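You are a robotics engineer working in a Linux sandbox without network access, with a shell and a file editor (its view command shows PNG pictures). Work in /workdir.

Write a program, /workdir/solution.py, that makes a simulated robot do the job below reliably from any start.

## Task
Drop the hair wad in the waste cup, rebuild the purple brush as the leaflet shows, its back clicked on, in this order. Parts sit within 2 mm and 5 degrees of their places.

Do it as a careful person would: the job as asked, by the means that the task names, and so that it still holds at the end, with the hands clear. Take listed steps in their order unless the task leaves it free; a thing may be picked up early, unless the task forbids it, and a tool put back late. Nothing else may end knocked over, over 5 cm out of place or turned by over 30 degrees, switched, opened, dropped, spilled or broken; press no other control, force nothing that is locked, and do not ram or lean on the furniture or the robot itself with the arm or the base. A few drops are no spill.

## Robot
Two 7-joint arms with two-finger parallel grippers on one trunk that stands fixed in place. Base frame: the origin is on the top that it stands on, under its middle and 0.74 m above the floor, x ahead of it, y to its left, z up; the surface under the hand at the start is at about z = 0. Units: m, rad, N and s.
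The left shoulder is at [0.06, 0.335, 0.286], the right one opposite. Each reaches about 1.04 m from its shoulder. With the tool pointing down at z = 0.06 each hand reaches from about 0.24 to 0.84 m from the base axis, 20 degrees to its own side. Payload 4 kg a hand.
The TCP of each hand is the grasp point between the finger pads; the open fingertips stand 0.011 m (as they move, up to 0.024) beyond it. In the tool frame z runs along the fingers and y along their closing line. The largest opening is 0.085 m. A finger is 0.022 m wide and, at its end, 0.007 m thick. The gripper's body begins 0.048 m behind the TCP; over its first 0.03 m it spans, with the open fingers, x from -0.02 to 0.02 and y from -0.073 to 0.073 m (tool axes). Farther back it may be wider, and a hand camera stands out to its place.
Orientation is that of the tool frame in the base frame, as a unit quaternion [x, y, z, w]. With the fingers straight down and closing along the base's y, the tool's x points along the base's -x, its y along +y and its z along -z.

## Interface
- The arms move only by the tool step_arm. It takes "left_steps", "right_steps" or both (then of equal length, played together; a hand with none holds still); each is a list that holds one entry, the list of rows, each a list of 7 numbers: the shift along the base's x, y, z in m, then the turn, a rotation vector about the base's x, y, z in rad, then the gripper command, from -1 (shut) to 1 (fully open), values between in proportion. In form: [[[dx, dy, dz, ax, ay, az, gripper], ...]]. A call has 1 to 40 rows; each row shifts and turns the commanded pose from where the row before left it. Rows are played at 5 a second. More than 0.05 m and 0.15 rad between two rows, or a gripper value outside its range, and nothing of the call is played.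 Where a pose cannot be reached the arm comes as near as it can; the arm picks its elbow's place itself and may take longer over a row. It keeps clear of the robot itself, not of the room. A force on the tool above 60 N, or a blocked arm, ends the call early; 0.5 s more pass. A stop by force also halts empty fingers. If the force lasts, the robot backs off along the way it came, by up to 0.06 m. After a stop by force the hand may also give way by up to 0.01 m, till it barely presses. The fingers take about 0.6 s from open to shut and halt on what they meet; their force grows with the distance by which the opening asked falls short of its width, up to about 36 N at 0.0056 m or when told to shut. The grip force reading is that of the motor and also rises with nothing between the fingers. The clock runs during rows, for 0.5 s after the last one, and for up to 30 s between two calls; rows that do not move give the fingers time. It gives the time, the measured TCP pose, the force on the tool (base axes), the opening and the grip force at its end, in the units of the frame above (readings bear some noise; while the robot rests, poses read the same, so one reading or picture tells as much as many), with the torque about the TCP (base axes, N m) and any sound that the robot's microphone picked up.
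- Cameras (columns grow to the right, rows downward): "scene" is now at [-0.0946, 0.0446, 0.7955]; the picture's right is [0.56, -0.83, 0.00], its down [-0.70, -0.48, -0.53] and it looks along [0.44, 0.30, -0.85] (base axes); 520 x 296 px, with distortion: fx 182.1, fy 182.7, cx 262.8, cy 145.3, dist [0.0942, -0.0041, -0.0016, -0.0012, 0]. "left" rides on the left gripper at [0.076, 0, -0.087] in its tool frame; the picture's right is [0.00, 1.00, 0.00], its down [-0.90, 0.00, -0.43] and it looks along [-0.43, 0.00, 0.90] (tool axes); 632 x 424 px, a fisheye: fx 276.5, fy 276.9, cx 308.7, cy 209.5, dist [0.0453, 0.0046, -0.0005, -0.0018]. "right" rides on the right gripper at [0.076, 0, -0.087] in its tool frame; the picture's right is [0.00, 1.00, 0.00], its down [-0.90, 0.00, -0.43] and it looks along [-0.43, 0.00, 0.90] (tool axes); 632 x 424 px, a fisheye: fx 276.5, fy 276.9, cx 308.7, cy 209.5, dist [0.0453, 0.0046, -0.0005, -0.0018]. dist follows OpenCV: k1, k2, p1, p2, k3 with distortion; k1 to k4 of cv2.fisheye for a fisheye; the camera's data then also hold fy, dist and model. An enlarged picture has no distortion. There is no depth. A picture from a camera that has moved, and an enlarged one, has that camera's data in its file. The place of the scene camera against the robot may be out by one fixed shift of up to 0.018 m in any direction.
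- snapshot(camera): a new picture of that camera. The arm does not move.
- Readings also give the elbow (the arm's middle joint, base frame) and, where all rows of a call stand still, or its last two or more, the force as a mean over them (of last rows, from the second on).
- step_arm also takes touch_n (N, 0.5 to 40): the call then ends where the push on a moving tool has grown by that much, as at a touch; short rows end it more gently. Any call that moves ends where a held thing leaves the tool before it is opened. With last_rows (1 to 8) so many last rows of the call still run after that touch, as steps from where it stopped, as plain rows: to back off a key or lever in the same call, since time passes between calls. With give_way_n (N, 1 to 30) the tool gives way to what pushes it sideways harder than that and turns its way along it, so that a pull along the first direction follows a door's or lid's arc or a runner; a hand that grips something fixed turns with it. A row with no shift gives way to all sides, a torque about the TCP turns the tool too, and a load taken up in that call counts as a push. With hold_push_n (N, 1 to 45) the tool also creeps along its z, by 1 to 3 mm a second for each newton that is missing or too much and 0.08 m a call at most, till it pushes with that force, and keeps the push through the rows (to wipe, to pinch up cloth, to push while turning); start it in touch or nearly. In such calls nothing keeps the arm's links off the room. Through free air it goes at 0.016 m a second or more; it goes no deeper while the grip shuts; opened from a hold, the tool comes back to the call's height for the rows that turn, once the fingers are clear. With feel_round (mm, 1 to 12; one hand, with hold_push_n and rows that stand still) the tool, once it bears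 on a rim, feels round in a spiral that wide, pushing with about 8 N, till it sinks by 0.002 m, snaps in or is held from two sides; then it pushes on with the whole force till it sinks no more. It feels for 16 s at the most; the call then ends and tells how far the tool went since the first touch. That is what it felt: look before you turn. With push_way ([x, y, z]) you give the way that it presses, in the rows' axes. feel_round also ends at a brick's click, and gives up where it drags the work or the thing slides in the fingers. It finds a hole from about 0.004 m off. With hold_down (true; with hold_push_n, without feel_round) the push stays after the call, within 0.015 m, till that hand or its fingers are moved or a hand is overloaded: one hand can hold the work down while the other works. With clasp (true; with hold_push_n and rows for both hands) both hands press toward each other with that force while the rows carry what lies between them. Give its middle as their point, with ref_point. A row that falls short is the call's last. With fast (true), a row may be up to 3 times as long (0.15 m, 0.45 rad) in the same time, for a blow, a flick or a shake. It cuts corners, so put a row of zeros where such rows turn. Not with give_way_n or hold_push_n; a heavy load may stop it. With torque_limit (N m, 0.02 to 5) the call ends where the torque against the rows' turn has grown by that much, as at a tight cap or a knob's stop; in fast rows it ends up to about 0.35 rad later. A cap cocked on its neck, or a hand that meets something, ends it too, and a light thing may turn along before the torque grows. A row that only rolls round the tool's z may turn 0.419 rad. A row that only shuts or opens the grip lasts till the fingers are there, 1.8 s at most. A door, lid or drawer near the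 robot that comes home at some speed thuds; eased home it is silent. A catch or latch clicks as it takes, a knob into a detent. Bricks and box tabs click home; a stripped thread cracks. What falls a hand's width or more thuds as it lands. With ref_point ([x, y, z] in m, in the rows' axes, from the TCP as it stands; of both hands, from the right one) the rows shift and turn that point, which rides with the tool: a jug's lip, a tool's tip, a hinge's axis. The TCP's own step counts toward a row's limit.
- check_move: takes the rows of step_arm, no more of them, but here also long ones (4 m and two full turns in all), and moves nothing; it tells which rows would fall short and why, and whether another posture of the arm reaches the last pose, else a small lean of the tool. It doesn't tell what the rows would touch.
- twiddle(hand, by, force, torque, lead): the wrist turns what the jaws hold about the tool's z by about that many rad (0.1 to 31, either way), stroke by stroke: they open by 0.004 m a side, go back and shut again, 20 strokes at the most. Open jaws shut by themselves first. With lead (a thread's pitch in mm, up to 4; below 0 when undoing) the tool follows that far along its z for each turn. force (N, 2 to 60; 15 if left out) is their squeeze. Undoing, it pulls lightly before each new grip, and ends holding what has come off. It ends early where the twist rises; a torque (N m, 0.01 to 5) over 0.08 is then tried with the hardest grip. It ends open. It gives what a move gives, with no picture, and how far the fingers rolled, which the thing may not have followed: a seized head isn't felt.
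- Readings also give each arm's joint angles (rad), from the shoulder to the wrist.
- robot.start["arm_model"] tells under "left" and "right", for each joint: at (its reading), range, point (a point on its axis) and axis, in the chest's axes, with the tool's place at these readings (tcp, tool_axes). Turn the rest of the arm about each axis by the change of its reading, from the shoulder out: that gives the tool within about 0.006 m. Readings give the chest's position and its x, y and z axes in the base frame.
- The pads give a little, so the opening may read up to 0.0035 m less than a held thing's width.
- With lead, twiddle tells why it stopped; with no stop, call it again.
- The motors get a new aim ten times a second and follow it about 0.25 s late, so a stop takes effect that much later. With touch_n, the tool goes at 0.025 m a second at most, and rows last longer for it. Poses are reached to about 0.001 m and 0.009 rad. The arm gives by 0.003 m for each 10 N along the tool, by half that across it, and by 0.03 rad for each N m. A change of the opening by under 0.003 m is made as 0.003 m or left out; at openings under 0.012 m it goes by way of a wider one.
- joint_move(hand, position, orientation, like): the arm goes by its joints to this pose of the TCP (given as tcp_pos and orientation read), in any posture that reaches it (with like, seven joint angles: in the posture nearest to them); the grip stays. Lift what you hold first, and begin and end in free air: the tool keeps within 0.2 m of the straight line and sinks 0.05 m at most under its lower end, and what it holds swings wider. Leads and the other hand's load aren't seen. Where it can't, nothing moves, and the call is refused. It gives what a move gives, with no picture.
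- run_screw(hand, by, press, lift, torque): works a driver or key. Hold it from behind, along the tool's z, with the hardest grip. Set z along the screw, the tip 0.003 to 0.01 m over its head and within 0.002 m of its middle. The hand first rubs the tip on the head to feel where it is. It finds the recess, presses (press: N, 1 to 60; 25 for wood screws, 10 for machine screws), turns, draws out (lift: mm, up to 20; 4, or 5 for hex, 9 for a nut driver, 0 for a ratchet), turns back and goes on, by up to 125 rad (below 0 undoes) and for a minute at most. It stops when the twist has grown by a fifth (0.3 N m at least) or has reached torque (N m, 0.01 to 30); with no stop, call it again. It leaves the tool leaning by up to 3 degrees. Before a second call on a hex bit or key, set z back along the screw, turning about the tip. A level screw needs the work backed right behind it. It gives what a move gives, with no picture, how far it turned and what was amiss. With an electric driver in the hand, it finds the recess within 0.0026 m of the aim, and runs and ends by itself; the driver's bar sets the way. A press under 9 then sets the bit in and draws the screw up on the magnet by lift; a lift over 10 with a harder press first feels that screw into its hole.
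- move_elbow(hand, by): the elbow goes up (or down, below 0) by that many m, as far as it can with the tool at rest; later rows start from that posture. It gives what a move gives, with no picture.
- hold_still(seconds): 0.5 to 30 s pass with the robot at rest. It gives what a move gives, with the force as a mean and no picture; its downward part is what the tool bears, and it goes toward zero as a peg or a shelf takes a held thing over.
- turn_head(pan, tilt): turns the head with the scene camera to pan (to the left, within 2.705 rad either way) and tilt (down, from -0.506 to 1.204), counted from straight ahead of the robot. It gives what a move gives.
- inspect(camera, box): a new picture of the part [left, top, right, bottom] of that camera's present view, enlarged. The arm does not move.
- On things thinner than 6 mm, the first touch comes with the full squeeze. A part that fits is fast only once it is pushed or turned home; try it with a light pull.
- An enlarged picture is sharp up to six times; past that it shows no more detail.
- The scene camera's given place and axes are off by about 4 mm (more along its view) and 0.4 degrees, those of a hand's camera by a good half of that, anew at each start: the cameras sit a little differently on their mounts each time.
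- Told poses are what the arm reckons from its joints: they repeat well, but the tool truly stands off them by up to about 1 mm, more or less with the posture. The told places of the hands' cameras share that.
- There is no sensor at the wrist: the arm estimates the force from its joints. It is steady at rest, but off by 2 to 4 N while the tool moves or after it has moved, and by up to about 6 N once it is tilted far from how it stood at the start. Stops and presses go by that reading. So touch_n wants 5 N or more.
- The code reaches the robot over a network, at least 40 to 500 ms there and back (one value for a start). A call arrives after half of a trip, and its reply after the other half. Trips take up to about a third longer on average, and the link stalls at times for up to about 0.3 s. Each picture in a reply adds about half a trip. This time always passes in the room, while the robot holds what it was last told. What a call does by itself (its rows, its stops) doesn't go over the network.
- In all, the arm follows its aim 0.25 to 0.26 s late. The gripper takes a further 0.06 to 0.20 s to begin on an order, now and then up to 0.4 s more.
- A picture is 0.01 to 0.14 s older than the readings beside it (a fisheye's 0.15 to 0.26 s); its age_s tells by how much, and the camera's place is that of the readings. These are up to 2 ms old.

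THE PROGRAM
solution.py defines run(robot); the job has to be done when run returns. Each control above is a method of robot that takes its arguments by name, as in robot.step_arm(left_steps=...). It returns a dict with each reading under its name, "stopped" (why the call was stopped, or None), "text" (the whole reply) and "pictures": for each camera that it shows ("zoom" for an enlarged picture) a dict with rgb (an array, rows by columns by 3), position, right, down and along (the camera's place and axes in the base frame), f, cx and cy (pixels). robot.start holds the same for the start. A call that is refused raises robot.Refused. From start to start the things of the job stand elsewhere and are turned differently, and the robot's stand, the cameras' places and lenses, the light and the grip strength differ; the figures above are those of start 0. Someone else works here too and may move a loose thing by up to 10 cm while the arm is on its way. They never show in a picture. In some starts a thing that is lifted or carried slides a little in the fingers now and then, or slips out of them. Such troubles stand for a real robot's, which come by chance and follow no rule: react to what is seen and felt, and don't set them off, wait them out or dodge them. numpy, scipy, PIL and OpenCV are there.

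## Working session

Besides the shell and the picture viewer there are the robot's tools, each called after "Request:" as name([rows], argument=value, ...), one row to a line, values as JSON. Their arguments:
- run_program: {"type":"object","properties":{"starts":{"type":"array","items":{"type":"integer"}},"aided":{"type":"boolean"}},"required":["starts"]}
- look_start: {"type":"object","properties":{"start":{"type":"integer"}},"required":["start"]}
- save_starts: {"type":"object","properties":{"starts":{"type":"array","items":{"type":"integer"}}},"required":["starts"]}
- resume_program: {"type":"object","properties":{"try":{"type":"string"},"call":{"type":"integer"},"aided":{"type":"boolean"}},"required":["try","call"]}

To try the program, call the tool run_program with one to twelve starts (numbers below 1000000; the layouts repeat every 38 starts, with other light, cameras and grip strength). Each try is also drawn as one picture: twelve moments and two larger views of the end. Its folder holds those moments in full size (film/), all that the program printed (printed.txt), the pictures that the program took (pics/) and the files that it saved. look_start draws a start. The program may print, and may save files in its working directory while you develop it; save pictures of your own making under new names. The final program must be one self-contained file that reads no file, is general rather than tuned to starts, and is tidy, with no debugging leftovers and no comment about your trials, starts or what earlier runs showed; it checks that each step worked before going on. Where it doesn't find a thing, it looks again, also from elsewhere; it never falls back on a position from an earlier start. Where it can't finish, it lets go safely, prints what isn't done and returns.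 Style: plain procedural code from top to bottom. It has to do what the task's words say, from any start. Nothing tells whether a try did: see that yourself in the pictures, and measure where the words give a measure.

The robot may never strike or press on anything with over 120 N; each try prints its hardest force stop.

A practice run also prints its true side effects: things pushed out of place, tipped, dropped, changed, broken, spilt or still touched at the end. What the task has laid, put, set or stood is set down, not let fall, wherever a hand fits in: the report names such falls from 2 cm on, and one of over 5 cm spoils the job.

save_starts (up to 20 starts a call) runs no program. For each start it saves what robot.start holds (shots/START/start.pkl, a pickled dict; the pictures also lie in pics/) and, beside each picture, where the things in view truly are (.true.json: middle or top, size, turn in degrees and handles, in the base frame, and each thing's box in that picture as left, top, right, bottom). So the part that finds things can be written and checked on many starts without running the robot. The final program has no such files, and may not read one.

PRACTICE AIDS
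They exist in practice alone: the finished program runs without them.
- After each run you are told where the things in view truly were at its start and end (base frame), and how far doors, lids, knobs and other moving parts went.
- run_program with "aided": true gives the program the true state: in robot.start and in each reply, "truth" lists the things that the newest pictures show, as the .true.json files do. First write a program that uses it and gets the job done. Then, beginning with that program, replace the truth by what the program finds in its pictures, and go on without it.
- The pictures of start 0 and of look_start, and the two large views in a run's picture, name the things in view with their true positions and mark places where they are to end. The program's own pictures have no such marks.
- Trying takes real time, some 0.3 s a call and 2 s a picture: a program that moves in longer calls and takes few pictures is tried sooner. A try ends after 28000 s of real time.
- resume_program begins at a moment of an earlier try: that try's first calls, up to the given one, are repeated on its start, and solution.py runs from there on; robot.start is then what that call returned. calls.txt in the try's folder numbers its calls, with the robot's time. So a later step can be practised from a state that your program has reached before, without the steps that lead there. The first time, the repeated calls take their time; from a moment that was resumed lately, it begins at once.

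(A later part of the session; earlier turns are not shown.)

```bash
cd /workdir; cat src/d_wad.py src/e_parts.py src/g_main.py
```

```text
# ---------------------------------------------------------------- the hair wad

def neck_grasp(hand, brush, offset, lean, opening, flipped):
    """A grasp on the yellow brush's handle, some way along it from the neck."""
    point = at(brush, NECK + [offset, 0.0, 0.00016 * abs(lean) - 0.009])
    tool = gripping((point, reversed_(brush)[1] if flipped else brush[1]), np.zeros(3), lean, 0.02)
    return Grasp(40 * abs(offset) + abs(lean) / 15 + 30 * (0.05 - opening) + flipped, hand, tool, opening, GRIPS["brush"])


def bring_brush(robot, goal, home, leeway):
    """Get the yellow brush to lie within a leeway of a pose, and give its pose as then seen.
    Notes where it was first taken from as its home."""
    for moved in False, True:
        brush = find_brush(robot)
        ends = [[-0.08, 0.0, 0.0], [0.08, 0.0, 0.0]]
        if np.linalg.norm(at(brush, ends) - at(goal, ends), axis=1).max() < leeway:
            return brush
        if not moved:
            ways = product(np.arange(-8, 3) * 0.01, (0, 15, -15), (0.05, 0.036), (False, True))
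            _, held = take(robot, "brush", brush, [neck_grasp("left", brush, *way) for way in ways])
            home[:] = home or [brush]
            there = carrying(held, goal)
            lift(robot, "left", "brush", brush)
            carry(robot, "left", "brush", shifted(there, 0.03 * UP), 0.095)
            set_down(robot, "left", there)
            SEEN["brush"] = goal
    raise Setback("the yellow brush does not lie where it was put")


def wad_on(robot, brush):
    return match(look(robot), "wad", at(brush, WAD_ON_BRUSH), 0.025, [yaw_of(brush[1])], 0.002)[0] > 0.5


def pull_wad(robot, brush):
    """The right hand holds the brush down while the left lifts the wad off it."""
    travel(robot, "left", (at(brush, [0.12, 0.02, 0.15]), leaning(0)))
    close_on(robot, neck_grasp("right", brush, 0.0, 25, 0.05, True))
    try:
        tool = gripping(brush, WAD_ON_BRUSH * [1, 1, 0] + 0.014 * UP, 0, 0.049)
        close_on(robot, Grasp(0, "left", tool, 0.085, GRIPS["wad"]))
        go(robot, "left", shifted(tool, 0.07 * UP), step=0.005)
        if not (heard("pop") or holds("right")):
            set_down(robot, "left", tool)
            raise Setback("the brush came along with the wad")
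        HELD["left"] = HELD["left"]._replace(tool=shifted(tool, [0.0, -0.07, -0.022]))
    finally:
        let_go(robot, "right", 0.05)
        rest(robot, "right")


def strip_brush(robot, home):
    """Lay the yellow brush on the free table, where both hands reach it, and pull the wad off."""
    if not heard("pop"):
        brush = bring_brush(robot, (free_spot(robot, "brush") + UP * LOOKS["brush"][0], np.eye(3)), home, 0.03)
        if wad_on(robot, brush):
            pull_wad(robot, brush)


def take_loose_wad(robot):
    """Take the wad, a thin mat, across its width or, where it stands on edge, by its upper edge."""
    wad, offsets, grasps = locate(robot, "wad"), np.arange(-2, 3) * 0.012, []
    level, roll = (wad[0], yawed(yaw_of(wad[1]))), wad[1][2, 1]
    for height, spare in product((0.0, 0.004), (0.026, 0.013)):
        cost = 400 * height - 40 * spare
        grasps += grasps_on(wad if tilt_of(wad[1]) > 15 else level, 1, grid(offsets, [height]), 0.049 + spare, (0.03, 0.06), 0.009, cost)
        if abs(roll) > 0.55:
            edge = at(wad, grid(offsets, [0.0]) + [0.0, np.sign(roll) * (0.012 + height), 0.0])
            grasps += grasps_on(level, 1, within(level, edge), 0.021 + spare, (0.005, 0.032), 0.004, cost)
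    take(robot, "wad", wad, grasps)
    lift(robot, "left", "wad", wad)


def wad_in_cup(robot):
    """Whether something brown shows in the blue cup's mouth."""
    cup = find(robot, "cup")
    picture, mouth = look(robot), block((0.04, 0.04, 0.0), 40)
    pixels = project(picture, cup[0] + mouth[np.linalg.norm(mouth, axis=1) < 0.04])[None]
    red, _, blue = colours(dict(picture, rgb=cv2.GaussianBlur(picture["rgb"], (0, 0), 1)), pixels)[0].T + 4
    return np.mean(red > 1.1 * blue) > 0.12


def drop_wad(robot):
    carry(robot, "left", "wad", shifted(tcp("left"), 0.01 * UP), 0.0)
    cup = find(robot, "cup", 0.22)
    R = tcp("left")[1]
    tool = np.r_[(cup[0] - R @ HELD["left"].load)[:2], floor(cup[0]) + 0.078], R
    carry(robot, "left", "wad", shifted(tool, 0.03 * UP), 0.12)
    go(robot, "left", tool, step=0.005, touch_n=6)
    let_go(robot, "left", 0.065)


def bin_wad(robot):
    """Get the wad, from the left hand or from wherever it lies, into the cup."""
    if "left" not in HELD:
        if wad_in_cup(robot):
            return
        take_loose_wad(robot)
    drop_wad(robot)
    if not wad_in_cup(robot):
        raise Setback("the wad is not in the cup")


def return_brush(robot, home):
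    """Put the yellow brush back, or as near to its home as the other things now allow."""
    if home:
        shifts = sorted(product(np.arange(-3, 4) * 0.01, np.arange(-3, 4) * 0.01, [0.0]), key=np.linalg.norm)
        bring_brush(robot, min((shifted(home[0], by) for by in shifts), key=lambda goal: overlaps("brush", goal)), home, 0.018)


# ---------------------------------------------------------------- the cushion and the back

def measure(robot, name, guess, doubt, least):
    """A thing's full pose from one enlarged picture, or None where less than a share of its edges fits."""
    picture = look_closely(robot, at(guess, block((0.06, 0.04, 0.008))))
    if "left" in HELD:
        picture["squeezed"] = NOW["left_gripper_width"]
    pose, _, share = fit([picture], name, guess, doubt)
    if share < 0.95 and "left" not in HELD:
        pose, _, share = fit([picture], name, pose, doubt)
    return pose if share > least else None


def lying(robot, name):
    """The pose of a part that lies about, maybe tilted over an edge."""
    pose = measure(robot, name, find(robot, name, 0.17), [0.01, 0.01, 0.02, 0.3, 0.3, 0.1], 0.75) or locate(robot, name)
    underside = at(pose, block(HALF[name]) * [0.9, 0.8, 0] - UP * HALF[name][2])
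    hover = np.min(underside[:, 2] - floor(underside))
    SEEN[name] = shifted(pose, -hover * UP) if abs(hover) < 0.004 else pose
    return SEEN[name]


def lay_out(robot, name):
    """Lay a part level on the free table, lengthwise as the frame lies, with whichever hand gets at it."""
    spot = free_spot(robot, name) + UP * HALF[name][2], SEEN["frame"][1]
    pose, grasps = lying(robot, name), []
    for depth, spare in product((0.0, 0.003), (0.018, 0.009)):
        points = grid(np.arange(-3, 4) * 0.012, [HALF[name][2] - depth])
        grasps += grasps_on(pose, 1, points, 2 * HALF[name][1] + spare, GRIPS[name], 0.002, -200 * depth - 100 * spare)
    rest(robot, "left")
    hand, held = take(robot, name, pose, [grasp._replace(hand=hand) for grasp in grasps for hand in ("left", "right")
                                          if grasp.tool[1][:, 2] @ pose[1][:, 2] < -0.65])
    there = max((carrying(held, end) for end in (spot, reversed_(spot))), key=lambda tool: reachable(hand, tool))
    lift(robot, hand, name, pose)
    carry(robot, hand, name, shifted(there, 0.03 * UP), 0.1)
    set_down(robot, hand, there)
    SEEN[name] = spot


def take_part(robot, name, check_frame):
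    """Get a part into the left hand, held as it is to be put in; gives its pose in the tool frame.
    The frame's place is checked once the part lies ready."""
    height, width = {"cushion": 0.0035, "back": -0.001}[name], 2 * HALF[name][1]
    for _ in range(2):
        pose = lying(robot, name)
        grasp = best_grasp(robot, name, [Grasp(0, "left", gripping(end, height * UP, LEAN, width), width + 0.016, GRIPS[name])
                                         for end in (pose, reversed_(pose))])
        if grasp is not None and tilt_of(pose[1]) < 5 and pose[0][2] < 0.03:
            check_frame(robot)
            close_on(robot, grasp)
            pose = pose if pose[1][:, 0] @ grasp.tool[1][:, 0] > 0 else reversed_(pose)
            held = relative(tcp("left"), pose)
            lift(robot, "left", name, pose)
            return held
        lay_out(robot, name)
    raise Setback(f"the {name} does not lie so that the left hand can take it")


def in_hand(held):
    """The pose of a thing that has this pose in the left tool's frame."""
    return attached(tcp("left"), held)


def in_reach(tool):
    """A pose of the left tool, raised as far as its wrist needs."""
    while reach("left", tool) < NEAREST + 0.004:
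        tool = shifted(tool, 0.005 * UP)
    return tool


def steady(robot, tool):
    """Bring the left tool to a pose as exactly as the arm allows."""
    for _ in range(5):
        go(robot, "left", tool, step=0.01)
        ends = [[-0.04, 0, 0.045], [0.04, 0, 0.045]]
        if np.abs(at(tcp("left"), ends) - at(tool, ends))[:, :2].max() < 0.0006:
            return


def sink(robot, name, tool, rise, slack):
    """Lower what the left hand holds from a height straight to a tool pose; where it is caught more
    than a slack short of that, try again a little to either side. Tells whether it got there."""
    for x, y in (0, 0), (0, 0), (0, 0.7), (0, -0.7), (1.2, 0), (-1.2, 0), (0, 1.2), (0, -1.2):
        aside = shifted(tool, SEEN["frame"][1] @ [x / 1000, y / 1000, 0])
        steady(robot, shifted(aside, rise * UP))
        go(robot, "left", aside, step=0.002, touch_n=7)
        if not holds("left"):
            raise Setback(f"the {name} slipped out")
        if tcp("left")[0][2] - tool[0][2] < slack:
            return True
    return False


def put_in(robot, name, held, seat):
    """Bring the part in the left hand to its seat on the frame and let go."""
    aside = in_reach(carrying(held, shifted(seat, SEEN["frame"][1] @ [0.0, 0.088, 0.04])))
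    for _ in range(2):
        carry(robot, "left", name, aside, 0.105)
        pose = measure(robot, name, in_hand(held), [0.003, 0.001, 0.002, 0.02, 0.05, 0.02], 0.55)
        held = held if pose is None else relative(tcp("left"), pose)
        tool = carrying(held, seat)
        go(robot, "left", in_reach(shifted(tool, 0.03 * UP)))
        if sink(robot, name, shifted(tool, -0.001 * UP), 0.011, 0.003 if name == "cushion" else 0.006):
            SEEN[name] = seat
            return let_go(robot, "left", 2 * HALF[name][1] + 0.012)
    raise Setback(f"the {name} does not go into its place")


def look_at_frame(robot):
    """An enlarged picture of the frame, between the open fingers."""
    grip(robot, "left", 0.085)
    travel(robot, "left", in_reach(gripping(SEEN["frame"], [0.02, 0.0, 0.04], LEAN, 0.05)), 0.09)
    return look_closely(robot, at(SEEN["frame"], block((0.06, 0.04, 0.008))))


def press(robot, point, force):
    """Press straight down on a point with the edge of the shut fingertips."""
    grip(robot, "left", 0.0)
    tool = gripping((point, SEEN["frame"][1]), [-0.0108, 0.0, 0.0023], LEAN, 0.0)
    travel(robot, "left", shifted(tool, 0.015 * UP), 0.0)
    go(robot, "left", shifted(tool, -0.014 * UP), step=0.001, touch_n=force)
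    go(robot, "left", shifted(tool, 0.02 * UP), step=0.01)


def cushion_sits(robot):
    """Whether the cushion sits level in the frame; notes its exact place."""
    seat, picture, corners = SEEN["frame"], look_at_frame(robot), block(HALF["cushion"], 2)
    pose, _, share = fit([picture], "cushion", seat, [0.003, 0.003, 0.003, 0.05, 0.05, 0.03], (0.004, 0.002, 0.001))
    SEEN["cushion"] = fit([picture], "cushion", seat, [0.002, 0.002, 0.0002, 0.001, 0.001, 0.02], (0.002, 0.001))[0]
    return share > 0.55 and np.abs(at(pose, corners) - at(seat, corners)).max() < 0.002


def follow_board(robot):
    """Where the cushion shows that the board has been pushed, move all that is on the board along."""
    before, corners = SEEN["cushion"], block(HALF["cushion"], 2)
    after, _, share = fit([look_at_frame(robot)], "cushion", before, [0.01, 0.01, 0.0002, 0.001, 0.001, 0.03],
                          (0.02, 0.012, 0.008, 0.004, 0.002, 0.001))
    if share > 0.7 and np.abs(at(after, corners) - at(before, corners)).max() > 0.0007:
        SEEN.update(frame=attached(after, relative(before, SEEN["frame"])), cushion=after)


def fit_cushion(robot):
    put_in(robot, "cushion", take_part(robot, "cushion", calibrate), SEEN["frame"])
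    if not cushion_sits(robot):
        press(robot, at(SEEN["frame"], [0.0, 0.0, 0.008]), 12)
        if not cushion_sits(robot):
            del SEEN["cushion"]
            raise Setback("the cushion does not sit in the frame")


def fit_back(robot):
    held = take_part(robot, "back", follow_board)
    seat = shifted(SEEN["frame"], HALF["back"][2] * UP)
    SOUNDS.clear()
    put_in(robot, "back", held, seat)
    for x in 0.0, 0.03, -0.03:
        press(robot, at(seat, [x, 0.0, HALF["back"][2]]), 35)
        if heard("snap", "click"):
            return
    if np.linalg.norm(lying(robot, "back")[0] - seat[0]) > 0.002:
        raise Setback("the back did not click on")


# ---------------------------------------------------------------- the job

def get_ready(robot):
    unfold(robot, "right", (REST["right"], leaning(0)))
    unfold(robot, "left", (np.array([0.335, 0.47, 0.25]), leaning(0)))
    survey(robot, ["frame", "brush", "cup", "cushion", "back"])
    calibrate(robot)


def clear_hands(robot):
    rest(robot, "right")
    rest(robot, "left")


def persist(robot, step, *arguments):
    """Try a step up to twelve times; tells whether it worked."""
    MISSED.clear()
    for _ in range(12):
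        try:
            step(robot, *arguments)
            return True
        except (Setback, robot.Refused) as setback:
            print(f"{step.__name__}: {setback}")
            put_back(robot)
    return False


def work(robot, steps):
    """Do steps in their order for as long as they succeed; gives those that are left."""
    while steps and persist(robot, *steps[0][1:]):
        steps = steps[1:]
    return steps


def run(robot):
    NOW.update(robot.start)
    home, cover = [], np.zeros(10)
    cleaning = [("finding the things", get_ready),
                ("taking the hair wad off the yellow brush", strip_brush, home),
                ("dropping the hair wad in the cup", bin_wad)]
    rebuilding = [("fitting the cushion", fit_cushion),
                  *[(f"fitting pin row {index + 1}", fit_row, index, cover) for index in range(10)],
                  ("clicking the back on", fit_back)]
    undone = work(robot, cleaning)
    untidy = work(robot, [("putting the yellow brush back", return_brush, home)])
    undone = undone + rebuilding if undone else work(robot, rebuilding)
    untidy += work(robot, [("taking the hands away", clear_hands)])
    print("Not done: " + ", ".join(step[0] for step in undone + untidy) if undone or untidy else "Done.")
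```

```bash
cd /workdir; cat src/f_rows.py src/xdrop.py src/xb.py src/xc.py src/xd.py src/dev.py tools/build.sh
```

```text
# ---------------------------------------------------------------- the pin rows

def slot(index):
    """The pose of the middle of a row that sits in a slot; the first slot is the nearest to the robot."""
    return shifted(SEEN["cushion"], SEEN["cushion"][1] @ [0.0, 0.0043 * (4.5 - index), -0.0075])


def slot_cover(robot):
    """For each slot how much of its length shows grey. Seen from the side, a row that stands too high
    shows its pins there, and so covers it only in part."""
    grip(robot, "left", 0.012)
    travel(robot, "left", in_reach(gripping(SEEN["frame"], [-0.02, 0.07, 0.05], LEAN, 0.0)), 0.11)
    picture = look_closely(robot, at(SEEN["frame"], block((0.06, 0.04, 0.008))))
    grey = greyness(sampled(picture, slot(0), np.linspace(-0.037, 0.037, 149), -0.0043 * np.arange(10)))
    return np.mean(grey > 0.5, axis=0)


def take_spine(robot, row):
    """Grip a row by its spine, as it is to be put in; gives its pose in the tool frame."""
    tool = gripping(row, [0.0, 0.0, 0.0105], LEAN, 0.004)
    close_on(robot, Grasp(0, "left", tool, 0.02, GRIPS["row"]))
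    reached = within(row, tcp("left")[0] + row[0] - tool[0]) * [1, 0, 1]
    return relative(shifted(tool, row[1] @ reached), row)


def take_row(robot, index):
    """Take the row out of a holder; gives its pose in the tool frame."""
    STOCK.discard(index)
    TRAIL[:] = holder(index)[0]
    grip(robot, "left", 0.02)
    travel(robot, "left", in_reach(gripping(holder(index), [0.005, 0.0, 0.045], LEAN, 0.004)), 0.09)
    row = spine_at(look(robot), holder(index))
    if row is None:
        raise Setback("a pin row is not in its holder")
    held = take_spine(robot, row)
    go(robot, "left", shifted(carrying(held, row), 0.025 * UP), step=0.01)
    return held


def find_row(robot):
    """The pose of a row that has fallen: looked for where it last was, then all along the board."""
    known = [(at(holder(index), block((0.041, 0.002, 0.009), 2) + 0.0065 * UP), UP) for index in STOCK]
    known.append((at(SEEN["frame"], block((0.049, 0.029, 0.004), 2) + 0.004 * UP), SEEN["frame"][1][:, 0]))
    places = [at(SEEN["frame"], [x, y, 0.0]) for x, y in product(np.arange(0.05, -0.55, -0.11), (0.0, -0.12))]
    for place in sorted([TRAIL.copy(), *places], key=lambda place: np.linalg.norm(place - TRAIL)):
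        near = np.r_[place[:2], 0.025]
        pictures = views_round(robot, near, lambda robot: look_closely(robot, near + block((0.07, 0.07, 0.0))))
        row = loose_row(pictures, near, known)
        if row is not None:
            TRAIL[:] = row[0]
            return row
    raise Setback("not found: a pin row")


def row_grasps(row):
    """Grasps on a fallen row: by the outer pins, which needs room beneath them, by the spine's ends, and by the faces."""
    return (grasps_on(row, 0, grid([0.0], (0.009, 0.0, -0.011)), 0.085, (0.073, 0.084), 0.005)
            + grasps_on(row, 0, grid([0.0], [0.014]), 0.085, SPINE, 0.009, 0.5)
            + grasps_on(row, 1, grid(np.arange(-2, 3) * 0.016, (-0.013, 0.014)), 0.016, (0.0006, 0.0055), 0.005))


def lying_flat(held, spot):
    """The left tool's pose that lays a held row on the table at a spot, as flat as may be, its spine to the left."""
    options = []
    for lean, yaw in product((0.0, -0.25, -0.5, 0.25, 0.5), range(0, 360, 10)):
        R = turn([lean, 0, 0]) @ leaning(0) @ yawed(yaw)
        points = np.r_[at(held, block(HALF["row"], 2)), hand_points(NOW["left_gripper_width"])] @ R.T
        tool = np.r_[(spot - R @ held[0])[:2], -points[:, 2].min()], R
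        if reachable("left", tool):
            options.append((0.4 * abs(lean) - (R @ held[1])[1, 2], tool))
    return min(options, key=lambda option: option[0])[1]


def hand_over(robot, row):
    """The right hand centres a flat row by its pins, lifts it by its spine's ends and offers it to the left hand."""
    spot = row[0] * [1, 1, 0]
    heading = yawed(np.degrees(np.arctan2(-row[1][0, 2], row[1][1, 2])))
    flat = spot + 0.0015 * UP, heading @ turn([-np.pi / 2, 0, 0])
    offered = spot + 0.1 * UP, turn([-np.pi / 4, 0, 0])
    travel(robot, "left", backed(gripping(offered, np.zeros(3), LEAN, 0.004), 0.2))
    at_pins, at_spine = [gripping((spot, heading @ yawed(-90)), [x, 0.0, -0.004], 0, 0.085) for x in (0.004, -0.009)]
    grip(robot, "right", 0.085)
    travel(robot, "right", backed(at_pins, 0.04))
    go(robot, "right", at_pins, step=0.005, touch_n=7)
    grip(robot, "right", 0.0765)
    grip(robot, "right", 0.085)
    close_on(robot, Grasp(0, "right", at_spine, 0.085, SPINE, 0.006))
    holding = relative(tcp("right"), flat)
    carry(robot, "right", "row", carrying(holding, offered), 0.07)
    held = take_spine(robot, offered)
    HELD["left"] = HELD["left"]._replace(tool=lying_flat(held, spot))
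    let_go(robot, "right", 0.085)
    rest(robot, "right")
    return held


def fetch_row(robot, index):
    """Get a fallen row into the left hand, held as it is to be put in; gives its pose in the tool frame."""
    spot = free_spot(robot, "row")
    for _ in range(3):
        row = find_row(robot)
        if np.linalg.norm(row[0] - holder(index)[0]) < 0.005 and tilt_of(row[1]) < 15:
            return take_row(robot, index)
        if np.linalg.norm(row[0] - spot) < 0.06 and abs(row[1][2, 1]) > 0.98 and row[1][1, 2] > 0.87:
            return hand_over(robot, row)
        _, held = take(robot, "row", row, row_grasps(row))
        there = lying_flat(held, spot)
        lift(robot, "left", "row", row)
        carry(robot, "left", "row", shifted(there, 0.03 * UP), 0.115)
        set_down(robot, "left", there)
    raise Setback("a fallen pin row does not lie so that the hands can take it")


def measure_row(robot, held):
    """The pose of the held row in the tool frame, as the camera shows it."""
    picture = look_closely(robot, at(in_hand(held), [[0.05, 0.0, -0.0155], [-0.055, 0.0, 0.0155]]))
    pose, scores = fit_ends(picture, in_hand(held))
    return relative(tcp("left"), pose) if np.all(scores > [0.4, 0.15, 0.25]) else held


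def put_row(robot, held, seat):
    """Thread the held row's pins into a slot and let it slide home."""
    for _ in range(2):
        carry(robot, "left", "row", carrying(held, shifted(seat, seat[1] @ [0.0, -0.0018, 0.04])), 0.105)
        held = measure_row(robot, held)
        if sink(robot, "row", shifted(carrying(held, seat), 0.01 * UP), 0.021, 0.005):
            return let_go(robot, "left", 0.012)
    raise Setback("a pin row does not go into its slot")


def fit_row(robot, index, cover):
    """Bring the row of a holder, from wherever it is by now, into the first empty slot."""
    if index not in STOCK:
        follow_board(robot)
        cover[:] = slot_cover(robot)
    if np.sum(cover > 0.8) <= index:
        seat = slot(np.argmin(cover > 0.8))
        put_row(robot, take_row(robot, index) if index in STOCK else fetch_row(robot, index), seat)
        cover[:] = slot_cover(robot)
        if np.sum(cover > 0.8) <= index:
            press(robot, at(seat, 0.0155 * UP), 12)
            raise Setback("a pin row did not slide home")



# ======== dev: injected drops
PLAN={}; COUNT={}
_carry=carry
def carry(robot,hand,name,pose,height):
    far=np.linalg.norm((pose[0]-tcp(hand)[0])[:2])>0.08
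    COUNT[name]=COUNT.get(name,0)+far
    t=PLAN.get((name,COUNT[name])) if far else None
    if t is None: return _carry(robot,hand,name,pose,height)
    inject(robot,hand,name,rows_along(path(hand,route(hand,pose,height),0.04)),t)
def inject(robot,hand,name,rows,t):
    SEEN.pop(name,None)
    n=int(t*len(rows)); rows=(rows+[np.zeros(6)]*3)[:n+3]; w=min(1.0,2*(NOW[hand+'_gripper_width']+0.025)/0.085-1)
    NOW.update(robot.step_arm(**{hand+'_steps':[[[float(v) for v in r]+[-1.0 if i<n else w] for i,r in enumerate(rows[-40:])]]}))
    TRAIL[:]=tcp(hand)[0]
    log('#%d t0 INJECT'%SPY.n,name,round(t,2),_f(tcp(hand)))
    raise Setback('injected drop')
_travel=travel
def travel(robot,hand,pose,height=0.13):
    if hand in HELD and HELD[hand].widths[1] in (0.058,0.06,0.032) and np.linalg.norm((pose[0]-tcp(hand)[0])[:2])>0.15:
        COUNT['w']=COUNT.get('w',0)+1
        if ('w',COUNT['w']) in PLAN: inject(robot,hand,'wad',rows_along(path(hand,route(hand,pose,height),0.04)),PLAN['w',COUNT['w']])
    return _travel(robot,hand,pose,height)
def seed(robot): return np.random.default_rng(int(robot.start['pictures']['left']['rgb'].sum()))
def run(robot):
    NOW.update(robot.start); cover=np.zeros(10); r=seed(robot)
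    PLAN['cushion',1]=r.uniform(0.1,0.95)
    PLAN['back',1]=r.uniform(0.1,0.95)
    log(PLAN)
    ok=persist(robot,get_ready) and persist(robot,fit_cushion)
    for index in range(2):
        if not ok: break
        PLAN['row',COUNT.get('row',0)+1]=r.uniform(0.2,1.0)
        k=r.integers(1,10)
        if index==1: HOLD[1],HOLD[k]=HOLD[k],HOLD[1]; log('holder',k)
        ok=persist(robot,fit_row,index,cover)
    ok2='cushion' in SEEN and persist(robot,fit_back)
    persist(robot,clear_hands); print('ok',ok,ok2)
HOLD=list(range(10)); _holder=holder
def holder(index): return _holder(HOLD[index])
def run(robot):
    NOW.update(robot.start); cover=np.zeros(10); r=seed(robot)
    ok=persist(robot,get_ready) and persist(robot,fit_cushion)
    res=[]
    for index in range(3):
        if not ok: break
        PLAN['row',COUNT.get('row',0)+1]=r.uniform(0.2,1.0)
        k=r.integers(index,10)
        if index>=1: HOLD[index],HOLD[k]=HOLD[k],HOLD[index]; log('holder',k)
        ok=persist(robot,fit_row,index,cover); res.append(ok)
    persist(robot,clear_hands); print('ok',res)
HOLD=list(range(10)); _holder=holder
def holder(index): return _holder(HOLD[index])
def run(robot):
    NOW.update(robot.start); home=[]; r=seed(robot)
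    PLAN['w',1]=r.uniform(0.05,0.7)
    k=r.integers(1,3); PLAN['brush',k]=r.uniform(0.1,0.6)
    log(PLAN)
    ok=persist(robot,get_ready) and persist(robot,strip_brush,home) and persist(robot,bin_wad) and persist(robot,return_brush,home)
    persist(robot,clear_hands); print('ok',ok)

# ======== dev hooks
import json, sys, time, pickle
def _f(p): return None if p is None else '[%.1f %.1f %.1f] y%.1f t%.1f'%(*(p[0]*1000),yaw_of(p[1]),tilt_of(p[1]))
TRUE={}; WALL={}; PICS=[]
def T(name):
    key={'cushion':'cushion','back':'brush back','brush':'hairbrush','wad':'wad','cup':'cup','frame':'handle','row':'pin row'}[name]
    return [([round(1000*c) for c in t.get('centre',[])],t.get('yaw'),t.get('tilt')) for k,v in TRUE.items() if key in k for t in v]
def near_row(p): return min(T('row'),key=lambda t:np.linalg.norm(np.array(t[0])-1000*p)) if T('row') else None
def odd_rows(): return [t for t in T('row') if t[2]>3 or abs(t[0][2]-27)>1 and abs(t[0][2]-32)>1]
class Spy:
    def __init__(s,r): s.r=r; s.start=r.start; s.Refused=r.Refused; s.n=0; s.q=None; s.h=[]
    def __getattr__(s,k):
        f=getattr(s.r,k)
        def g(**a):
            t0=time.time(); r=f(**a); s.n+=1; WALL[k]=WALL.get(k,0)+time.time()-t0
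            if r.get('pictures'):
                d={}
                for t in r.get('truth',[]): d.setdefault(t['name'],[]).append(t)
                for n,v in d.items():
                    if n!="pin row" and n in TRUE and "centre" in v[0] and "centre" in TRUE[n][0] and np.abs(np.array(v[0]["centre"])-TRUE[n][0]["centre"]).max()>0.0015: log("   moved #%d"%s.n,n,TRUE[n][0]['centre'],v[0]['centre'],v[0].get('yaw'),v[0].get('tilt'))
                TRUE.update(d)
            if r.get('heard'): log('  #%d heard'%s.n,r['heard'])
            if r.get('stopped') and 'force on the tool changed' not in r['stopped']: log('  #%d stop'%s.n,r['stopped'][:60],r['left_tcp_pos'],r['left_gripper_width'],r['right_tcp_pos'][2])
            if k=='move_elbow' and abs(r[a['hand']+'_joint angles'][2])>1: log('  #%d elbow'%s.n,a['hand'],r[a['hand']+'_joint angles'])
            if k=='step_arm': s.h=(s.h+[(s.n,r['left_tcp_pos'][2],r['left_gripper_width'],r['right_tcp_pos'][2],r['right_gripper_width'],bool(r['stopped']))])[-5:]
            s.q=r.get('left_joint angles',getattr(s,'q',None)) if k!='check_move' else s.q
            if k=='check_move':
                if 'every row' not in r['text']: log('  #%d check'%s.n,r['text'][:200].replace('\n',' | '))
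                return r
            for l in r['text'].split('\n'):
                if 'short' in l.lower() or 'leant' in l.lower(): log('  #%d !!'%s.n,l[:150])
            return r
        return g
LOG=open('log.txt','w')
def log(*a): LOG.write(' '.join(str(x) for x in a)+'\n'); LOG.flush()
def wrap(name,show):
    f=globals()[name]
    def g(*a,**k):
        try: r=f(*a,**k)
        except Setback as e:
            log('#%d SETBACK in'%SPY.n,name,e,SPY.h[:3] if name=='close_on' else ''); raise
        t=show(a,r)
        if t is not None: log('#%d t%.0f'%(SPY.n,NOW['clock']),name,t)
        return r
    g.__name__=name
    globals()[name]=g
LAST=[0]
def _m(a,r):
    LAST[0]=r[0]
wrap('match',_m)
def _keep(a,r):
    pickle.dump(dict({k:v for k,v in r.items() if k!='maps'},mount=MOUNT.copy(),truth=dict(TRUE),seen=dict(SEEN),stock=set(STOCK),tool=tcp('left'),width=NOW['left_gripper_width'],rgb=cv2.imencode('.png',r['rgb'])[1]),open('p%03d.pkl'%SPY.n,'wb'))
wrap('look',_keep); wrap('look_closely',_keep)
wrap('search',lambda a,r:'%s %s s%.2f T%s'%(a[1],_f(r),LAST[0],T(a[1])[:1] if a[1]!='row' else ''))
wrap('fit',lambda a,r:'%s %s share %.2f %s T%s'%(a[1],_f(r[0]),r[2],np.round(r[1]*1000,1) if len(a[0])>1 else 'guess '+_f(a[2]),T(a[1])[:1]))
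def _e(a,r):
    c=r[0][0]
    return 'd%s r%s s%s c%s t%.1f T%s'%(np.round(within(a[1],r[0][0])*1000,1),np.round(np.degrees(turn_between(a[1][1],r[0][1])@a[1][1]),1),np.round(r[1],2),np.round(c*1000,1),tilt_of(r[0][1]),near_row(c))
wrap('fit_ends',_e)
wrap('close_on',lambda a,r:'%s %s w%s cost %.1f q%s'%(a[1].hand,_f(tcp(a[1].hand)),NOW[a[1].hand+'_gripper_width'],a[1].cost,np.round(NOW[a[1].hand+'_joint angles'][:3],1)))
wrap('best_grasp',lambda a,r:'%s of %d: %s'%(a[1],len(a[2]),r and (r.hand,round(float(r.cost),1),_f(r.tool),r.widths[0])))
wrap('loose_row',lambda a,r:'%s near %s T%s'%(r and '%s x%s z%s'%(np.round(r[0]*1000),np.round(r[1][:,0],2),np.round(r[1][:,2],2)),np.round(a[1][:2],2),odd_rows()))
wrap('find_brush',lambda a,r:'%s T%s'%(_f(r),T('brush')[:1])); wrap('locate',lambda a,r:'%s %s T%s'%(a[1],_f(r),T(a[1])[:1]))
wrap('hand_over',lambda a,r:'ok'); wrap('drag',lambda a,r:np.round(TRAIL-a[2][0],3))
wrap('set_down',lambda a,r:'%s %s'%(a[1],_f(a[2])))
wrap('free_spot',lambda a,r:np.round(r,3))
wrap('wad_on',lambda a,r:'%s %.2f'%(r,LAST[0]))
wrap('wad_in_cup',lambda a,r:'%s T%s'%(r,T('wad')))
wrap('lying',lambda a,r:_f(r))
wrap('spine_at',lambda a,r:'%s T%s'%(_f(r),near_row(a[1][0])))
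wrap('slot_cover',lambda a,r:' '.join('%.0f'%(100*x) for x in r)+' '+str(odd_rows()))
for _n in 'get_ready strip_brush bin_wad follow_board return_brush fit_cushion fit_row fit_back put_back lay_out sink cushion_sits'.split(): wrap(_n,lambda a,r:str(r))
_run=run
def run(robot):
    global SPY
    SPY=Spy(robot)
    try: _run(SPY)
    finally: log('wall',{k:round(v) for k,v in WALL.items()},'cpu',round(time.process_time())); pickle.dump((SEEN,MOUNT,STOCK),open('state.pkl','wb'))
#!/bin/bash
# usage: build.sh last-file... ; always starts with the base files
cd /workdir/src; cat a_base.py b_see.py b2_comb.py c_plan.py d_wad.py e_parts.py f_rows.py "$@" > ../solution.py; python3 -m py_compile ../solution.py; python3 ../tools/names.py
```

```bash
cd /workdir; tools/build.sh g_main.py xdrop.py xb.py dev.py; python3 tools/mock.py | tail -2
```

```text
fit_back: no room to grip the back where it lay
ok False False
```

```bash
cd /workdir; cat tools/mock.py; python3 tools/mock.py | head -20
```

```text
# smoke test: replays saved pictures, ideal arm
import sys,os,runpy,pickle,numpy as np
sys.path.insert(0,'/workdir/tools')
from scipy.spatial.transform import Rotation as Rot
os.makedirs('/tmp/mock',exist_ok=True); os.chdir('/tmp/mock')
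class R:
    Refused=RuntimeError
    def __init__(s): s.start=pickle.load(open('/workdir/shots/0/start.pkl','rb')); s.d={k:v for k,v in s.start.items() if k!='pictures'}; s.d.update(stopped=None,text='')
    def joint_move(s,hand,position,orientation,like): s.d[hand+'_tcp_pos']=position; s.d[hand+'_orientation']=orientation; return dict(s.d)
    def step_arm(s,**a):
        for h in ('left','right'):
            for r in a.get(h+'_steps',[[]])[0]:
                s.d[h+'_tcp_pos']=np.array(s.d[h+'_tcp_pos'])+r[:3]; s.d[h+'_orientation']=(Rot.from_rotvec(r[3:6])*Rot.from_quat(s.d[h+'_orientation'])).as_quat(); s.d[h+'_gripper_width']=(r[6]+1)*.0425
        return dict(s.d)
    def check_move(s,**a): return dict(stopped=None,text='every row is in reach')
    def snapshot(s,camera): return dict(s.d,pictures=s.start['pictures'])
    def inspect(s,camera,box): return dict(s.d,pictures={'zoom':s.start['pictures'][camera]})
runpy.run_path('/workdir/solution.py')['run'](R())
get_ready: the views of the frame don't agree
get_ready: the views of the frame don't agree
get_ready: the views of the frame don't agree
get_ready: the views of the frame don't agree
get_ready: the views of the frame don't agree
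get_ready: the views of the frame don't agree
get_ready: the views of the frame don't agree
get_ready: the views of the frame don't agree
get_ready: the views of the frame don't agree
get_ready: the views of the frame don't agree
get_ready: the views of the frame don't agree
get_ready: the views of the frame don't agree
fit_back: no room to grip the back where it lay
fit_back: no room to grip the back where it lay
fit_back: no room to grip the back where it lay
fit_back: no room to grip the back where it lay
fit_back: no room to grip the back where it lay
fit_back: no room to grip the back where it lay
fit_back: no room to grip the back where it lay
fit_back: no room to grip the back where it lay
```

Request:
run_program(starts=[1,3,6,9,14,20], aided=true)

```text
start 1: the program ran to its end; ended at 689 s after 383 calls; force stops 0; side effects: none; picture: runs/037_start1/film.png
truly, at the start (base frame, m): hair wad middle [0.413, 0.543, 0.051], turned 0.0 degrees; waste cup top [0.38, 0.673, 0.016], turned -90.0 degrees; red brush cushion middle [0.243, 0.199, 0.02], turned -89.0 degrees; pin row middle [0.402, 0.455, 0.027], turned 0.0 degrees; pin row middle [0.402, 0.413, 0.027], turned 0.0 degrees; pin row middle [0.402, 0.371, 0.027], turned 0.0 degrees; pin row middle [0.402, 0.329, 0.027], turned 0.0 degrees; pin row middle [0.402, 0.287, 0.027], turned 0.0 degrees; pin row middle [0.402, 0.245, 0.027], turned 0.0 degrees; pin row middle [0.402, 0.203, 0.027], turned 0.0 degrees; pin row middle [0.402, 0.161, 0.027], turned 0.0 degrees; pin row middle [0.402, 0.119, 0.027], turned 0.0 degrees; pin row middle [0.402, 0.077, 0.027], turned 0.0 degrees; purple brush back middle [0.251, 0.055, 0.019], turned -120.0 degrees; yellow t-shirt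 middle [0.203, -0.185, 0.035], its own corners (two of the hem, then the upper outer ends) [[0.123, -0.179, 0.002], [0.202, -0.159, 0.001], [0.221, -0.283, 0.001], [0.143, -0.112, 0.003]], the middle of its top edge [0.296, -0.237, 0.002], 18% lying open; hairbrush middle [0.34, 0.543, 0.029], turned 0.0 degrees
truly, at the end (base frame, m): hair wad middle [0.413, 0.543, 0.051], turned 0.0 degrees; red brush cushion middle [0.296, 0.42, 0.04], turned 90.0 degrees; pin row middle [0.276, 0.42, 0.032], turned -90.0 degrees; pin row middle [0.402, 0.413, 0.027], turned 0.0 degrees; pin row middle [0.402, 0.371, 0.027], turned 0.0 degrees; pin row middle [0.402, 0.329, 0.027], turned 0.0 degrees; pin row middle [0.402, 0.287, 0.027], turned 0.0 degrees; pin row middle [0.402, 0.245, 0.027], turned 0.0 degrees; pin row middle [0.402, 0.203, 0.027], turned 0.0 degrees; pin row middle [0.402, 0.161, 0.027], turned 0.0 degrees; pin row middle [0.28, 0.42, 0.032], turned 90.0 degrees; pin row middle [0.402, 0.077, 0.027], turned 0.0 degrees; purple brush back middle [0.296, 0.42, 0.047], turned -90.0 degrees; waste cup middle [0.38, 0.673, 0.042], turned -90.0 degrees; hairbrush middle [0.34, 0.543, 0.029], turned 0.0 degrees; yellow t-shirt middle [0.203, -0.185, 0.035], its own corners (two of the hem, then the upper outer ends) [[0.123, -0.179, 0.002], [0.202, -0.159, 0.001], [0.221, -0.283, 0.001], [0.143, -0.112, 0.003]], the middle of its top edge [0.296, -0.237, 0.002], 18% lying open
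fit_cushion: injected drop
fit_row: injected drop
fit_row: injected drop
fit_back: injected drop
ok True True

start 3: the program ran to its end; ended at 1040 s after 517 calls; force stops 0; side effects: none; picture: runs/037_start3/film.png
truly, at the start (base frame, m): hair wad middle [0.423, 0.665, 0.051], turned 0.0 degrees; waste cup top [0.38, 0.773, 0.016], turned -90.0 degrees; red brush cushion middle [0.242, 0.293, 0.02], turned 136.0 degrees; pin row middle [0.402, 0.555, 0.027], turned 0.0 degrees; pin row middle [0.402, 0.513, 0.027], turned 0.0 degrees; pin row middle [0.402, 0.471, 0.027], turned 0.0 degrees; pin row middle [0.402, 0.429, 0.027], turned 0.0 degrees; pin row middle [0.402, 0.387, 0.027], turned 0.0 degrees; pin row middle [0.402, 0.345, 0.027], turned 0.0 degrees; pin row middle [0.402, 0.303, 0.027], turned 0.0 degrees; pin row middle [0.402, 0.261, 0.027], turned 0.0 degrees; pin row middle [0.402, 0.219, 0.027], turned 0.0 degrees; pin row middle [0.402, 0.177, 0.027], turned 0.0 degrees; purple brush back middle [0.203, 0.145, 0.015], turned 0.0 degrees; yellow t-shirt middle [0.203, -0.085, 0.035], its own corners (two of the hem, then the upper outer ends) [[0.123, -0.079, 0.002], [0.202, -0.059, 0.001], [0.221, -0.183, 0.001], [0.143, -0.012, 0.003]], the middle of its top edge [0.296, -0.137, 0.002], 18% lying open; hairbrush middle [0.35, 0.665, 0.029], turned 0.0 degrees
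truly, at the end (base frame, m): hair wad middle [0.423, 0.665, 0.051], turned 0.0 degrees; red brush cushion middle [0.296, 0.52, 0.04], turned 90.0 degrees; pin row middle [0.277, 0.519, 0.032], turned -91.0 degrees; pin row middle [0.402, 0.513, 0.027], turned 0.0 degrees; pin row middle [0.281, 0.519, 0.032], turned 90.0 degrees; pin row middle [0.402, 0.429, 0.027], turned 0.0 degrees; pin row middle [0.402, 0.387, 0.027], turned 0.0 degrees; pin row middle [0.403, 0.344, 0.027], turned 0.0 degrees; pin row middle [0.402, 0.303, 0.027], turned 0.0 degrees; pin row middle [0.402, 0.261, 0.027], turned 0.0 degrees; pin row middle [0.402, 0.219, 0.027], turned 0.0 degrees; pin row middle [0.402, 0.177, 0.027], turned 0.0 degrees; purple brush back middle [0.296, 0.52, 0.047], turned 90.0 degrees; hairbrush middle [0.35, 0.665, 0.029], turned 0.0 degrees; purple brush handle middle [0.295, 0.455, 0.043], turned -90.0 degrees; brush board middle [0.35, 0.475, 0.023], turned -90.0 degrees
fit_cushion: injected drop
fit_row: injected drop
fit_row: no room to grip the row where it lay
fit_row: injected drop
fit_row: stopped in row 7 (left hand): the held thing left the tool; the commanded pose is now the measured one
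fit_back: injected drop
ok True True

start 6: the program ran to its end; ended at 744 s after 395 calls; force stops 0; side effects: none; picture: runs/037_start6/film.png
truly, at the start (base frame, m): hair wad middle [0.373, 0.615, 0.051], turned 0.0 degrees; waste cup top [0.33, 0.723, 0.016], turned -90.0 degrees; red brush cushion middle [0.194, 0.246, 0.02], turned 159.0 degrees; pin row middle [0.352, 0.505, 0.027], turned 0.0 degrees; pin row middle [0.352, 0.463, 0.027], turned 0.0 degrees; pin row middle [0.352, 0.421, 0.027], turned 0.0 degrees; pin row middle [0.352, 0.379, 0.027], turned 0.0 degrees; pin row middle [0.352, 0.337, 0.027], turned 0.0 degrees; pin row middle [0.352, 0.295, 0.027], turned 0.0 degrees; pin row middle [0.352, 0.253, 0.027], turned 0.0 degrees; pin row middle [0.352, 0.211, 0.027], turned 0.0 degrees; pin row middle [0.352, 0.169, 0.027], turned 0.0 degrees; pin row middle [0.352, 0.127, 0.027], turned 0.0 degrees; purple brush back middle [0.207, 0.086, 0.016], turned 173.0 degrees; brush leaflet middle [0.563, 0.438, 0.133], turned -89.0 degrees; brush board middle [0.3, 0.425, 0.023], turned -90.0 degrees
truly, at the end (base frame, m): hair wad middle [0.373, 0.615, 0.051], turned 0.0 degrees; red brush cushion middle [0.245, 0.47, 0.04], turned -90.0 degrees; pin row middle [0.225, 0.47, 0.032], turned 90.0 degrees; pin row middle [0.352, 0.463, 0.027], turned 0.0 degrees; pin row middle [0.352, 0.421, 0.027], turned 0.0 degrees; pin row middle [0.23, 0.47, 0.032], turned 90.0 degrees; pin row middle [0.352, 0.337, 0.027], turned 0.0 degrees; pin row middle [0.352, 0.295, 0.027], turned 0.0 degrees; pin row middle [0.352, 0.253, 0.027], turned 0.0 degrees; pin row middle [0.352, 0.211, 0.027], turned 0.0 degrees;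 pin row middle [0.352, 0.169, 0.027], turned 0.0 degrees; pin row middle [0.352, 0.127, 0.027], turned 0.0 degrees; purple brush back middle [0.245, 0.47, 0.047], turned -90.0 degrees; hairbrush middle [0.3, 0.615, 0.029], turned 0.0 degrees; waste cup middle [0.33, 0.723, 0.042], turned -90.0 degrees; brush board middle [0.3, 0.425, 0.023], turned -90.0 degrees
fit_cushion: injected drop
fit_cushion: the left hand missed its grip
fit_row: injected drop
fit_row: injected drop
fit_back: injected drop
ok True True

start 9: the program ran to its end; ended at 1517 s after 897 calls; force stops 0; side effects: none; picture: runs/037_start9/film.png
truly, at the start (base frame, m): hair wad middle [0.373, 0.615, 0.051], turned 0.0 degrees; waste cup top [0.364, 0.713, 0.016], turned -89.0 degrees; red brush cushion middle [0.2, 0.241, 0.02], turned -171.0 degrees; pin row middle [0.352, 0.505, 0.027], turned 0.0 degrees; pin row middle [0.352, 0.463, 0.027], turned 0.0 degrees; pin row middle [0.352, 0.421, 0.027], turned 0.0 degrees; pin row middle [0.352, 0.379, 0.027], turned 0.0 degrees; pin row middle [0.352, 0.337, 0.027], turned 0.0 degrees; pin row middle [0.352, 0.295, 0.027], turned 0.0 degrees; pin row middle [0.352, 0.253, 0.027], turned 0.0 degrees; pin row middle [0.352, 0.211, 0.027], turned 0.0 degrees; pin row middle [0.352, 0.169, 0.027], turned 0.0 degrees; pin row middle [0.352, 0.127, 0.027], turned 0.0 degrees; purple brush back middle [0.18, 0.103, 0.017], turned 71.0 degrees; purple brush handle middle [0.245, 0.405, 0.043], turned -90.0 degrees; brush board middle [0.3, 0.425, 0.023], turned -90.0 degrees
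truly, at the end (base frame, m): hair wad middle [0.414, 0.502, 0.054], turned 11.0 degrees; red brush cushion middle [0.236, 0.275, 0.038], turned 57.0 degrees; pin row middle [0.233, 0.279, 0.011], turned 78.0 degrees; pin row middle [0.424, 0.348, 0.034], turned 11.0 degrees; pin row middle [0.239, 0.191, 0.001], turned 54.0 degrees; pin row middle [0.439, 0.266, 0.036], turned 11.0 degrees; pin row middle [0.447, 0.224, 0.037], turned 11.0 degrees; pin row middle [0.455, 0.183, 0.038], turned 11.0 degrees; pin row middle [0.463, 0.142, 0.038], turned 11.0 degrees; pin row middle [0.471, 0.101, 0.039], turned 11.0 degrees; pin row middle [0.48, 0.06, 0.04], turned 11.0 degrees; pin row middle [0.215, 0.47, 0.01], turned -79.0 degrees; purple brush back middle [0.338, -0.051, 0.008], turned 121.0 degrees; waste cup middle [0.388, 0.596, 0.043], turned -78.0 degrees; hairbrush middle [0.343, 0.487, 0.032], turned 11.0 degrees; brush leaflet middle [0.601, 0.468, 0.133], turned -89.0 degrees
fit_cushion: injected drop
fit_row: injected drop
fit_row: the row did not come up
fit_row: injected drop
fit_row: the row did not come up
fit_row: a pin row does not go into its slot
fit_row: a pin row did not slide home
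fit_row: no room to grip the row where it lay
fit_row: no room to grip the row where it lay
fit_row: no room to grip the row where it lay
fit_row: no room to grip the row where it lay
fit_row: no room to grip the row where it lay
fit_row: no room to grip the row where it lay
fit_row: no room to grip the row where it lay
fit_row: no room to grip the row where it lay
fit_back: not found: back
fit_back: not found: back
fit_back: not found: back
fit_back: not found: back
fit_back: not found: back
fit_back: not found: back
fit_back: not found: back
fit_back: not found: back
fit_back: not found: back
fit_back: not found: back
fit_back: not found: back
fit_back: not found: back
ok False False

start 14: the program ran to its end; ended at 1022 s after 532 calls; force stops 0; side effects: none; picture: runs/037_start14/film.png
truly, at the start (base frame, m): hair wad middle [0.373, 0.615, 0.051], turned 0.0 degrees; waste cup top [0.33, 0.723, 0.016], turned -90.0 degrees; red brush cushion middle [0.172, 0.245, 0.018], turned 6.0 degrees; pin row middle [0.352, 0.505, 0.027], turned 0.0 degrees; pin row middle [0.352, 0.463, 0.027], turned 0.0 degrees; pin row middle [0.352, 0.421, 0.027], turned 0.0 degrees; pin row middle [0.352, 0.379, 0.027], turned 0.0 degrees; pin row middle [0.352, 0.337, 0.027], turned 0.0 degrees; pin row middle [0.352, 0.295, 0.027], turned 0.0 degrees; pin row middle [0.352, 0.253, 0.027], turned 0.0 degrees; pin row middle [0.352, 0.211, 0.027], turned 0.0 degrees; pin row middle [0.352, 0.169, 0.027], turned 0.0 degrees; pin row middle [0.352, 0.127, 0.027], turned 0.0 degrees; purple brush back middle [0.191, 0.114, 0.019], turned -172.0 degrees; brush leaflet middle [0.579, 0.38, 0.133], turned -87.0 degrees; purple brush handle middle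 [0.245, 0.405, 0.043], turned -90.0 degrees
truly, at the end (base frame, m): hair wad middle [0.373, 0.615, 0.051], turned 0.0 degrees; red brush cushion middle [0.245, 0.469, 0.04], turned -90.0 degrees; pin row middle [0.324, 0.483, 0.026], turned 13.0 degrees; pin row middle [0.352, 0.463, 0.027], turned 0.0 degrees; pin row middle [0.352, 0.421, 0.027], turned 0.0 degrees; pin row middle [0.352, 0.379, 0.027], turned 0.0 degrees; pin row middle [0.352, 0.337, 0.027], turned 0.0 degrees; pin row middle [0.352, 0.295, 0.027], turned 0.0 degrees; pin row middle [0.352, 0.253, 0.027], turned 0.0 degrees; pin row middle [0.352, 0.211, 0.027], turned 0.0 degrees; pin row middle [0.352, 0.169, 0.027], turned 0.0 degrees; pin row middle [0.352, 0.127, 0.027], turned 0.0 degrees; purple brush back middle [0.245, 0.47, 0.047], turned 90.0 degrees; hairbrush middle [0.3, 0.615, 0.029], turned 0.0 degrees; brush board middle [0.3, 0.425, 0.023], turned -90.0 degrees; purple brush handle middle [0.245, 0.405, 0.043], turned -90.0 degrees
fit_cushion: injected drop
fit_row: injected drop
fit_row: no room to grip the row where it lay
fit_row: no room to grip the row where it lay
fit_row: no room to grip the row where it lay
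fit_row: no room to grip the row where it lay
fit_row: no room to grip the row where it lay
fit_row: no room to grip the row where it lay
fit_row: no room to grip the row where it lay
fit_row: no room to grip the row where it lay
fit_row: no room to grip the row where it lay
fit_row: no room to grip the row where it lay
fit_row: no room to grip the row where it lay
fit_back: injected drop
ok False True

start 20: the program ran to its end; ended at 657 s after 321 calls; force stops 0; side effects: none; picture: runs/037_start20/film.png
truly, at the start (base frame, m): hair wad middle [0.373, 0.615, 0.051], turned 0.0 degrees; waste cup top [0.33, 0.723, 0.016], turned -90.0 degrees; red brush cushion middle [0.245, 0.249, 0.02], turned -4.0 degrees; pin row middle [0.352, 0.505, 0.027], turned 0.0 degrees; pin row middle [0.352, 0.463, 0.027], turned 0.0 degrees; pin row middle [0.352, 0.421, 0.027], turned 0.0 degrees; pin row middle [0.352, 0.379, 0.027], turned 0.0 degrees; pin row middle [0.352, 0.337, 0.027], turned 0.0 degrees; pin row middle [0.352, 0.295, 0.027], turned 0.0 degrees; pin row middle [0.352, 0.253, 0.027], turned 0.0 degrees; pin row middle [0.352, 0.211, 0.027], turned 0.0 degrees; pin row middle [0.352, 0.169, 0.027], turned 0.0 degrees; pin row middle [0.352, 0.127, 0.027], turned 0.0 degrees; purple brush back middle [0.214, 0.098, 0.019], turned 96.0 degrees; purple brush handle middle [0.245, 0.405, 0.043], turned -90.0 degrees; yellow t-shirt middle [0.153, -0.135, 0.035], its own corners (two of the hem, then the upper outer ends) [[0.073, -0.129, 0.002], [0.152, -0.109, 0.001], [0.171, -0.233, 0.001], [0.093, -0.062, 0.003]], the middle of its top edge [0.246, -0.187, 0.002], 18% lying open
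truly, at the end (base frame, m): hair wad middle [0.373, 0.615, 0.051], turned 0.0 degrees; waste cup top [0.33, 0.723, 0.016], turned -90.0 degrees; red brush cushion middle [0.245, 0.47, 0.04], turned 90.0 degrees; pin row middle [0.225, 0.47, 0.032], turned 91.0 degrees; pin row middle [0.352, 0.463, 0.027], turned 0.0 degrees; pin row middle [0.352, 0.421, 0.027], turned 0.0 degrees; pin row middle [0.352, 0.379, 0.027], turned 0.0 degrees; pin row middle [0.352, 0.337, 0.027], turned 0.0 degrees; pin row middle [0.352, 0.295, 0.027], turned 0.0 degrees; pin row middle [0.352, 0.253, 0.027], turned 0.0 degrees; pin row middle [0.352, 0.211, 0.027], turned 0.0 degrees; pin row middle [0.23, 0.471, 0.032], turned 90.0 degrees; pin row middle [0.352, 0.127, 0.027], turned 0.0 degrees; purple brush back middle [0.245, 0.47, 0.047], turned -90.0 degrees; hairbrush middle [0.3, 0.615, 0.029], turned 0.0 degrees; waste cup middle [0.33, 0.723, 0.042], turned -90.0 degrees
fit_cushion: injected drop
fit_row: injected drop
fit_row: injected drop
fit_back: injected drop
ok True True
```

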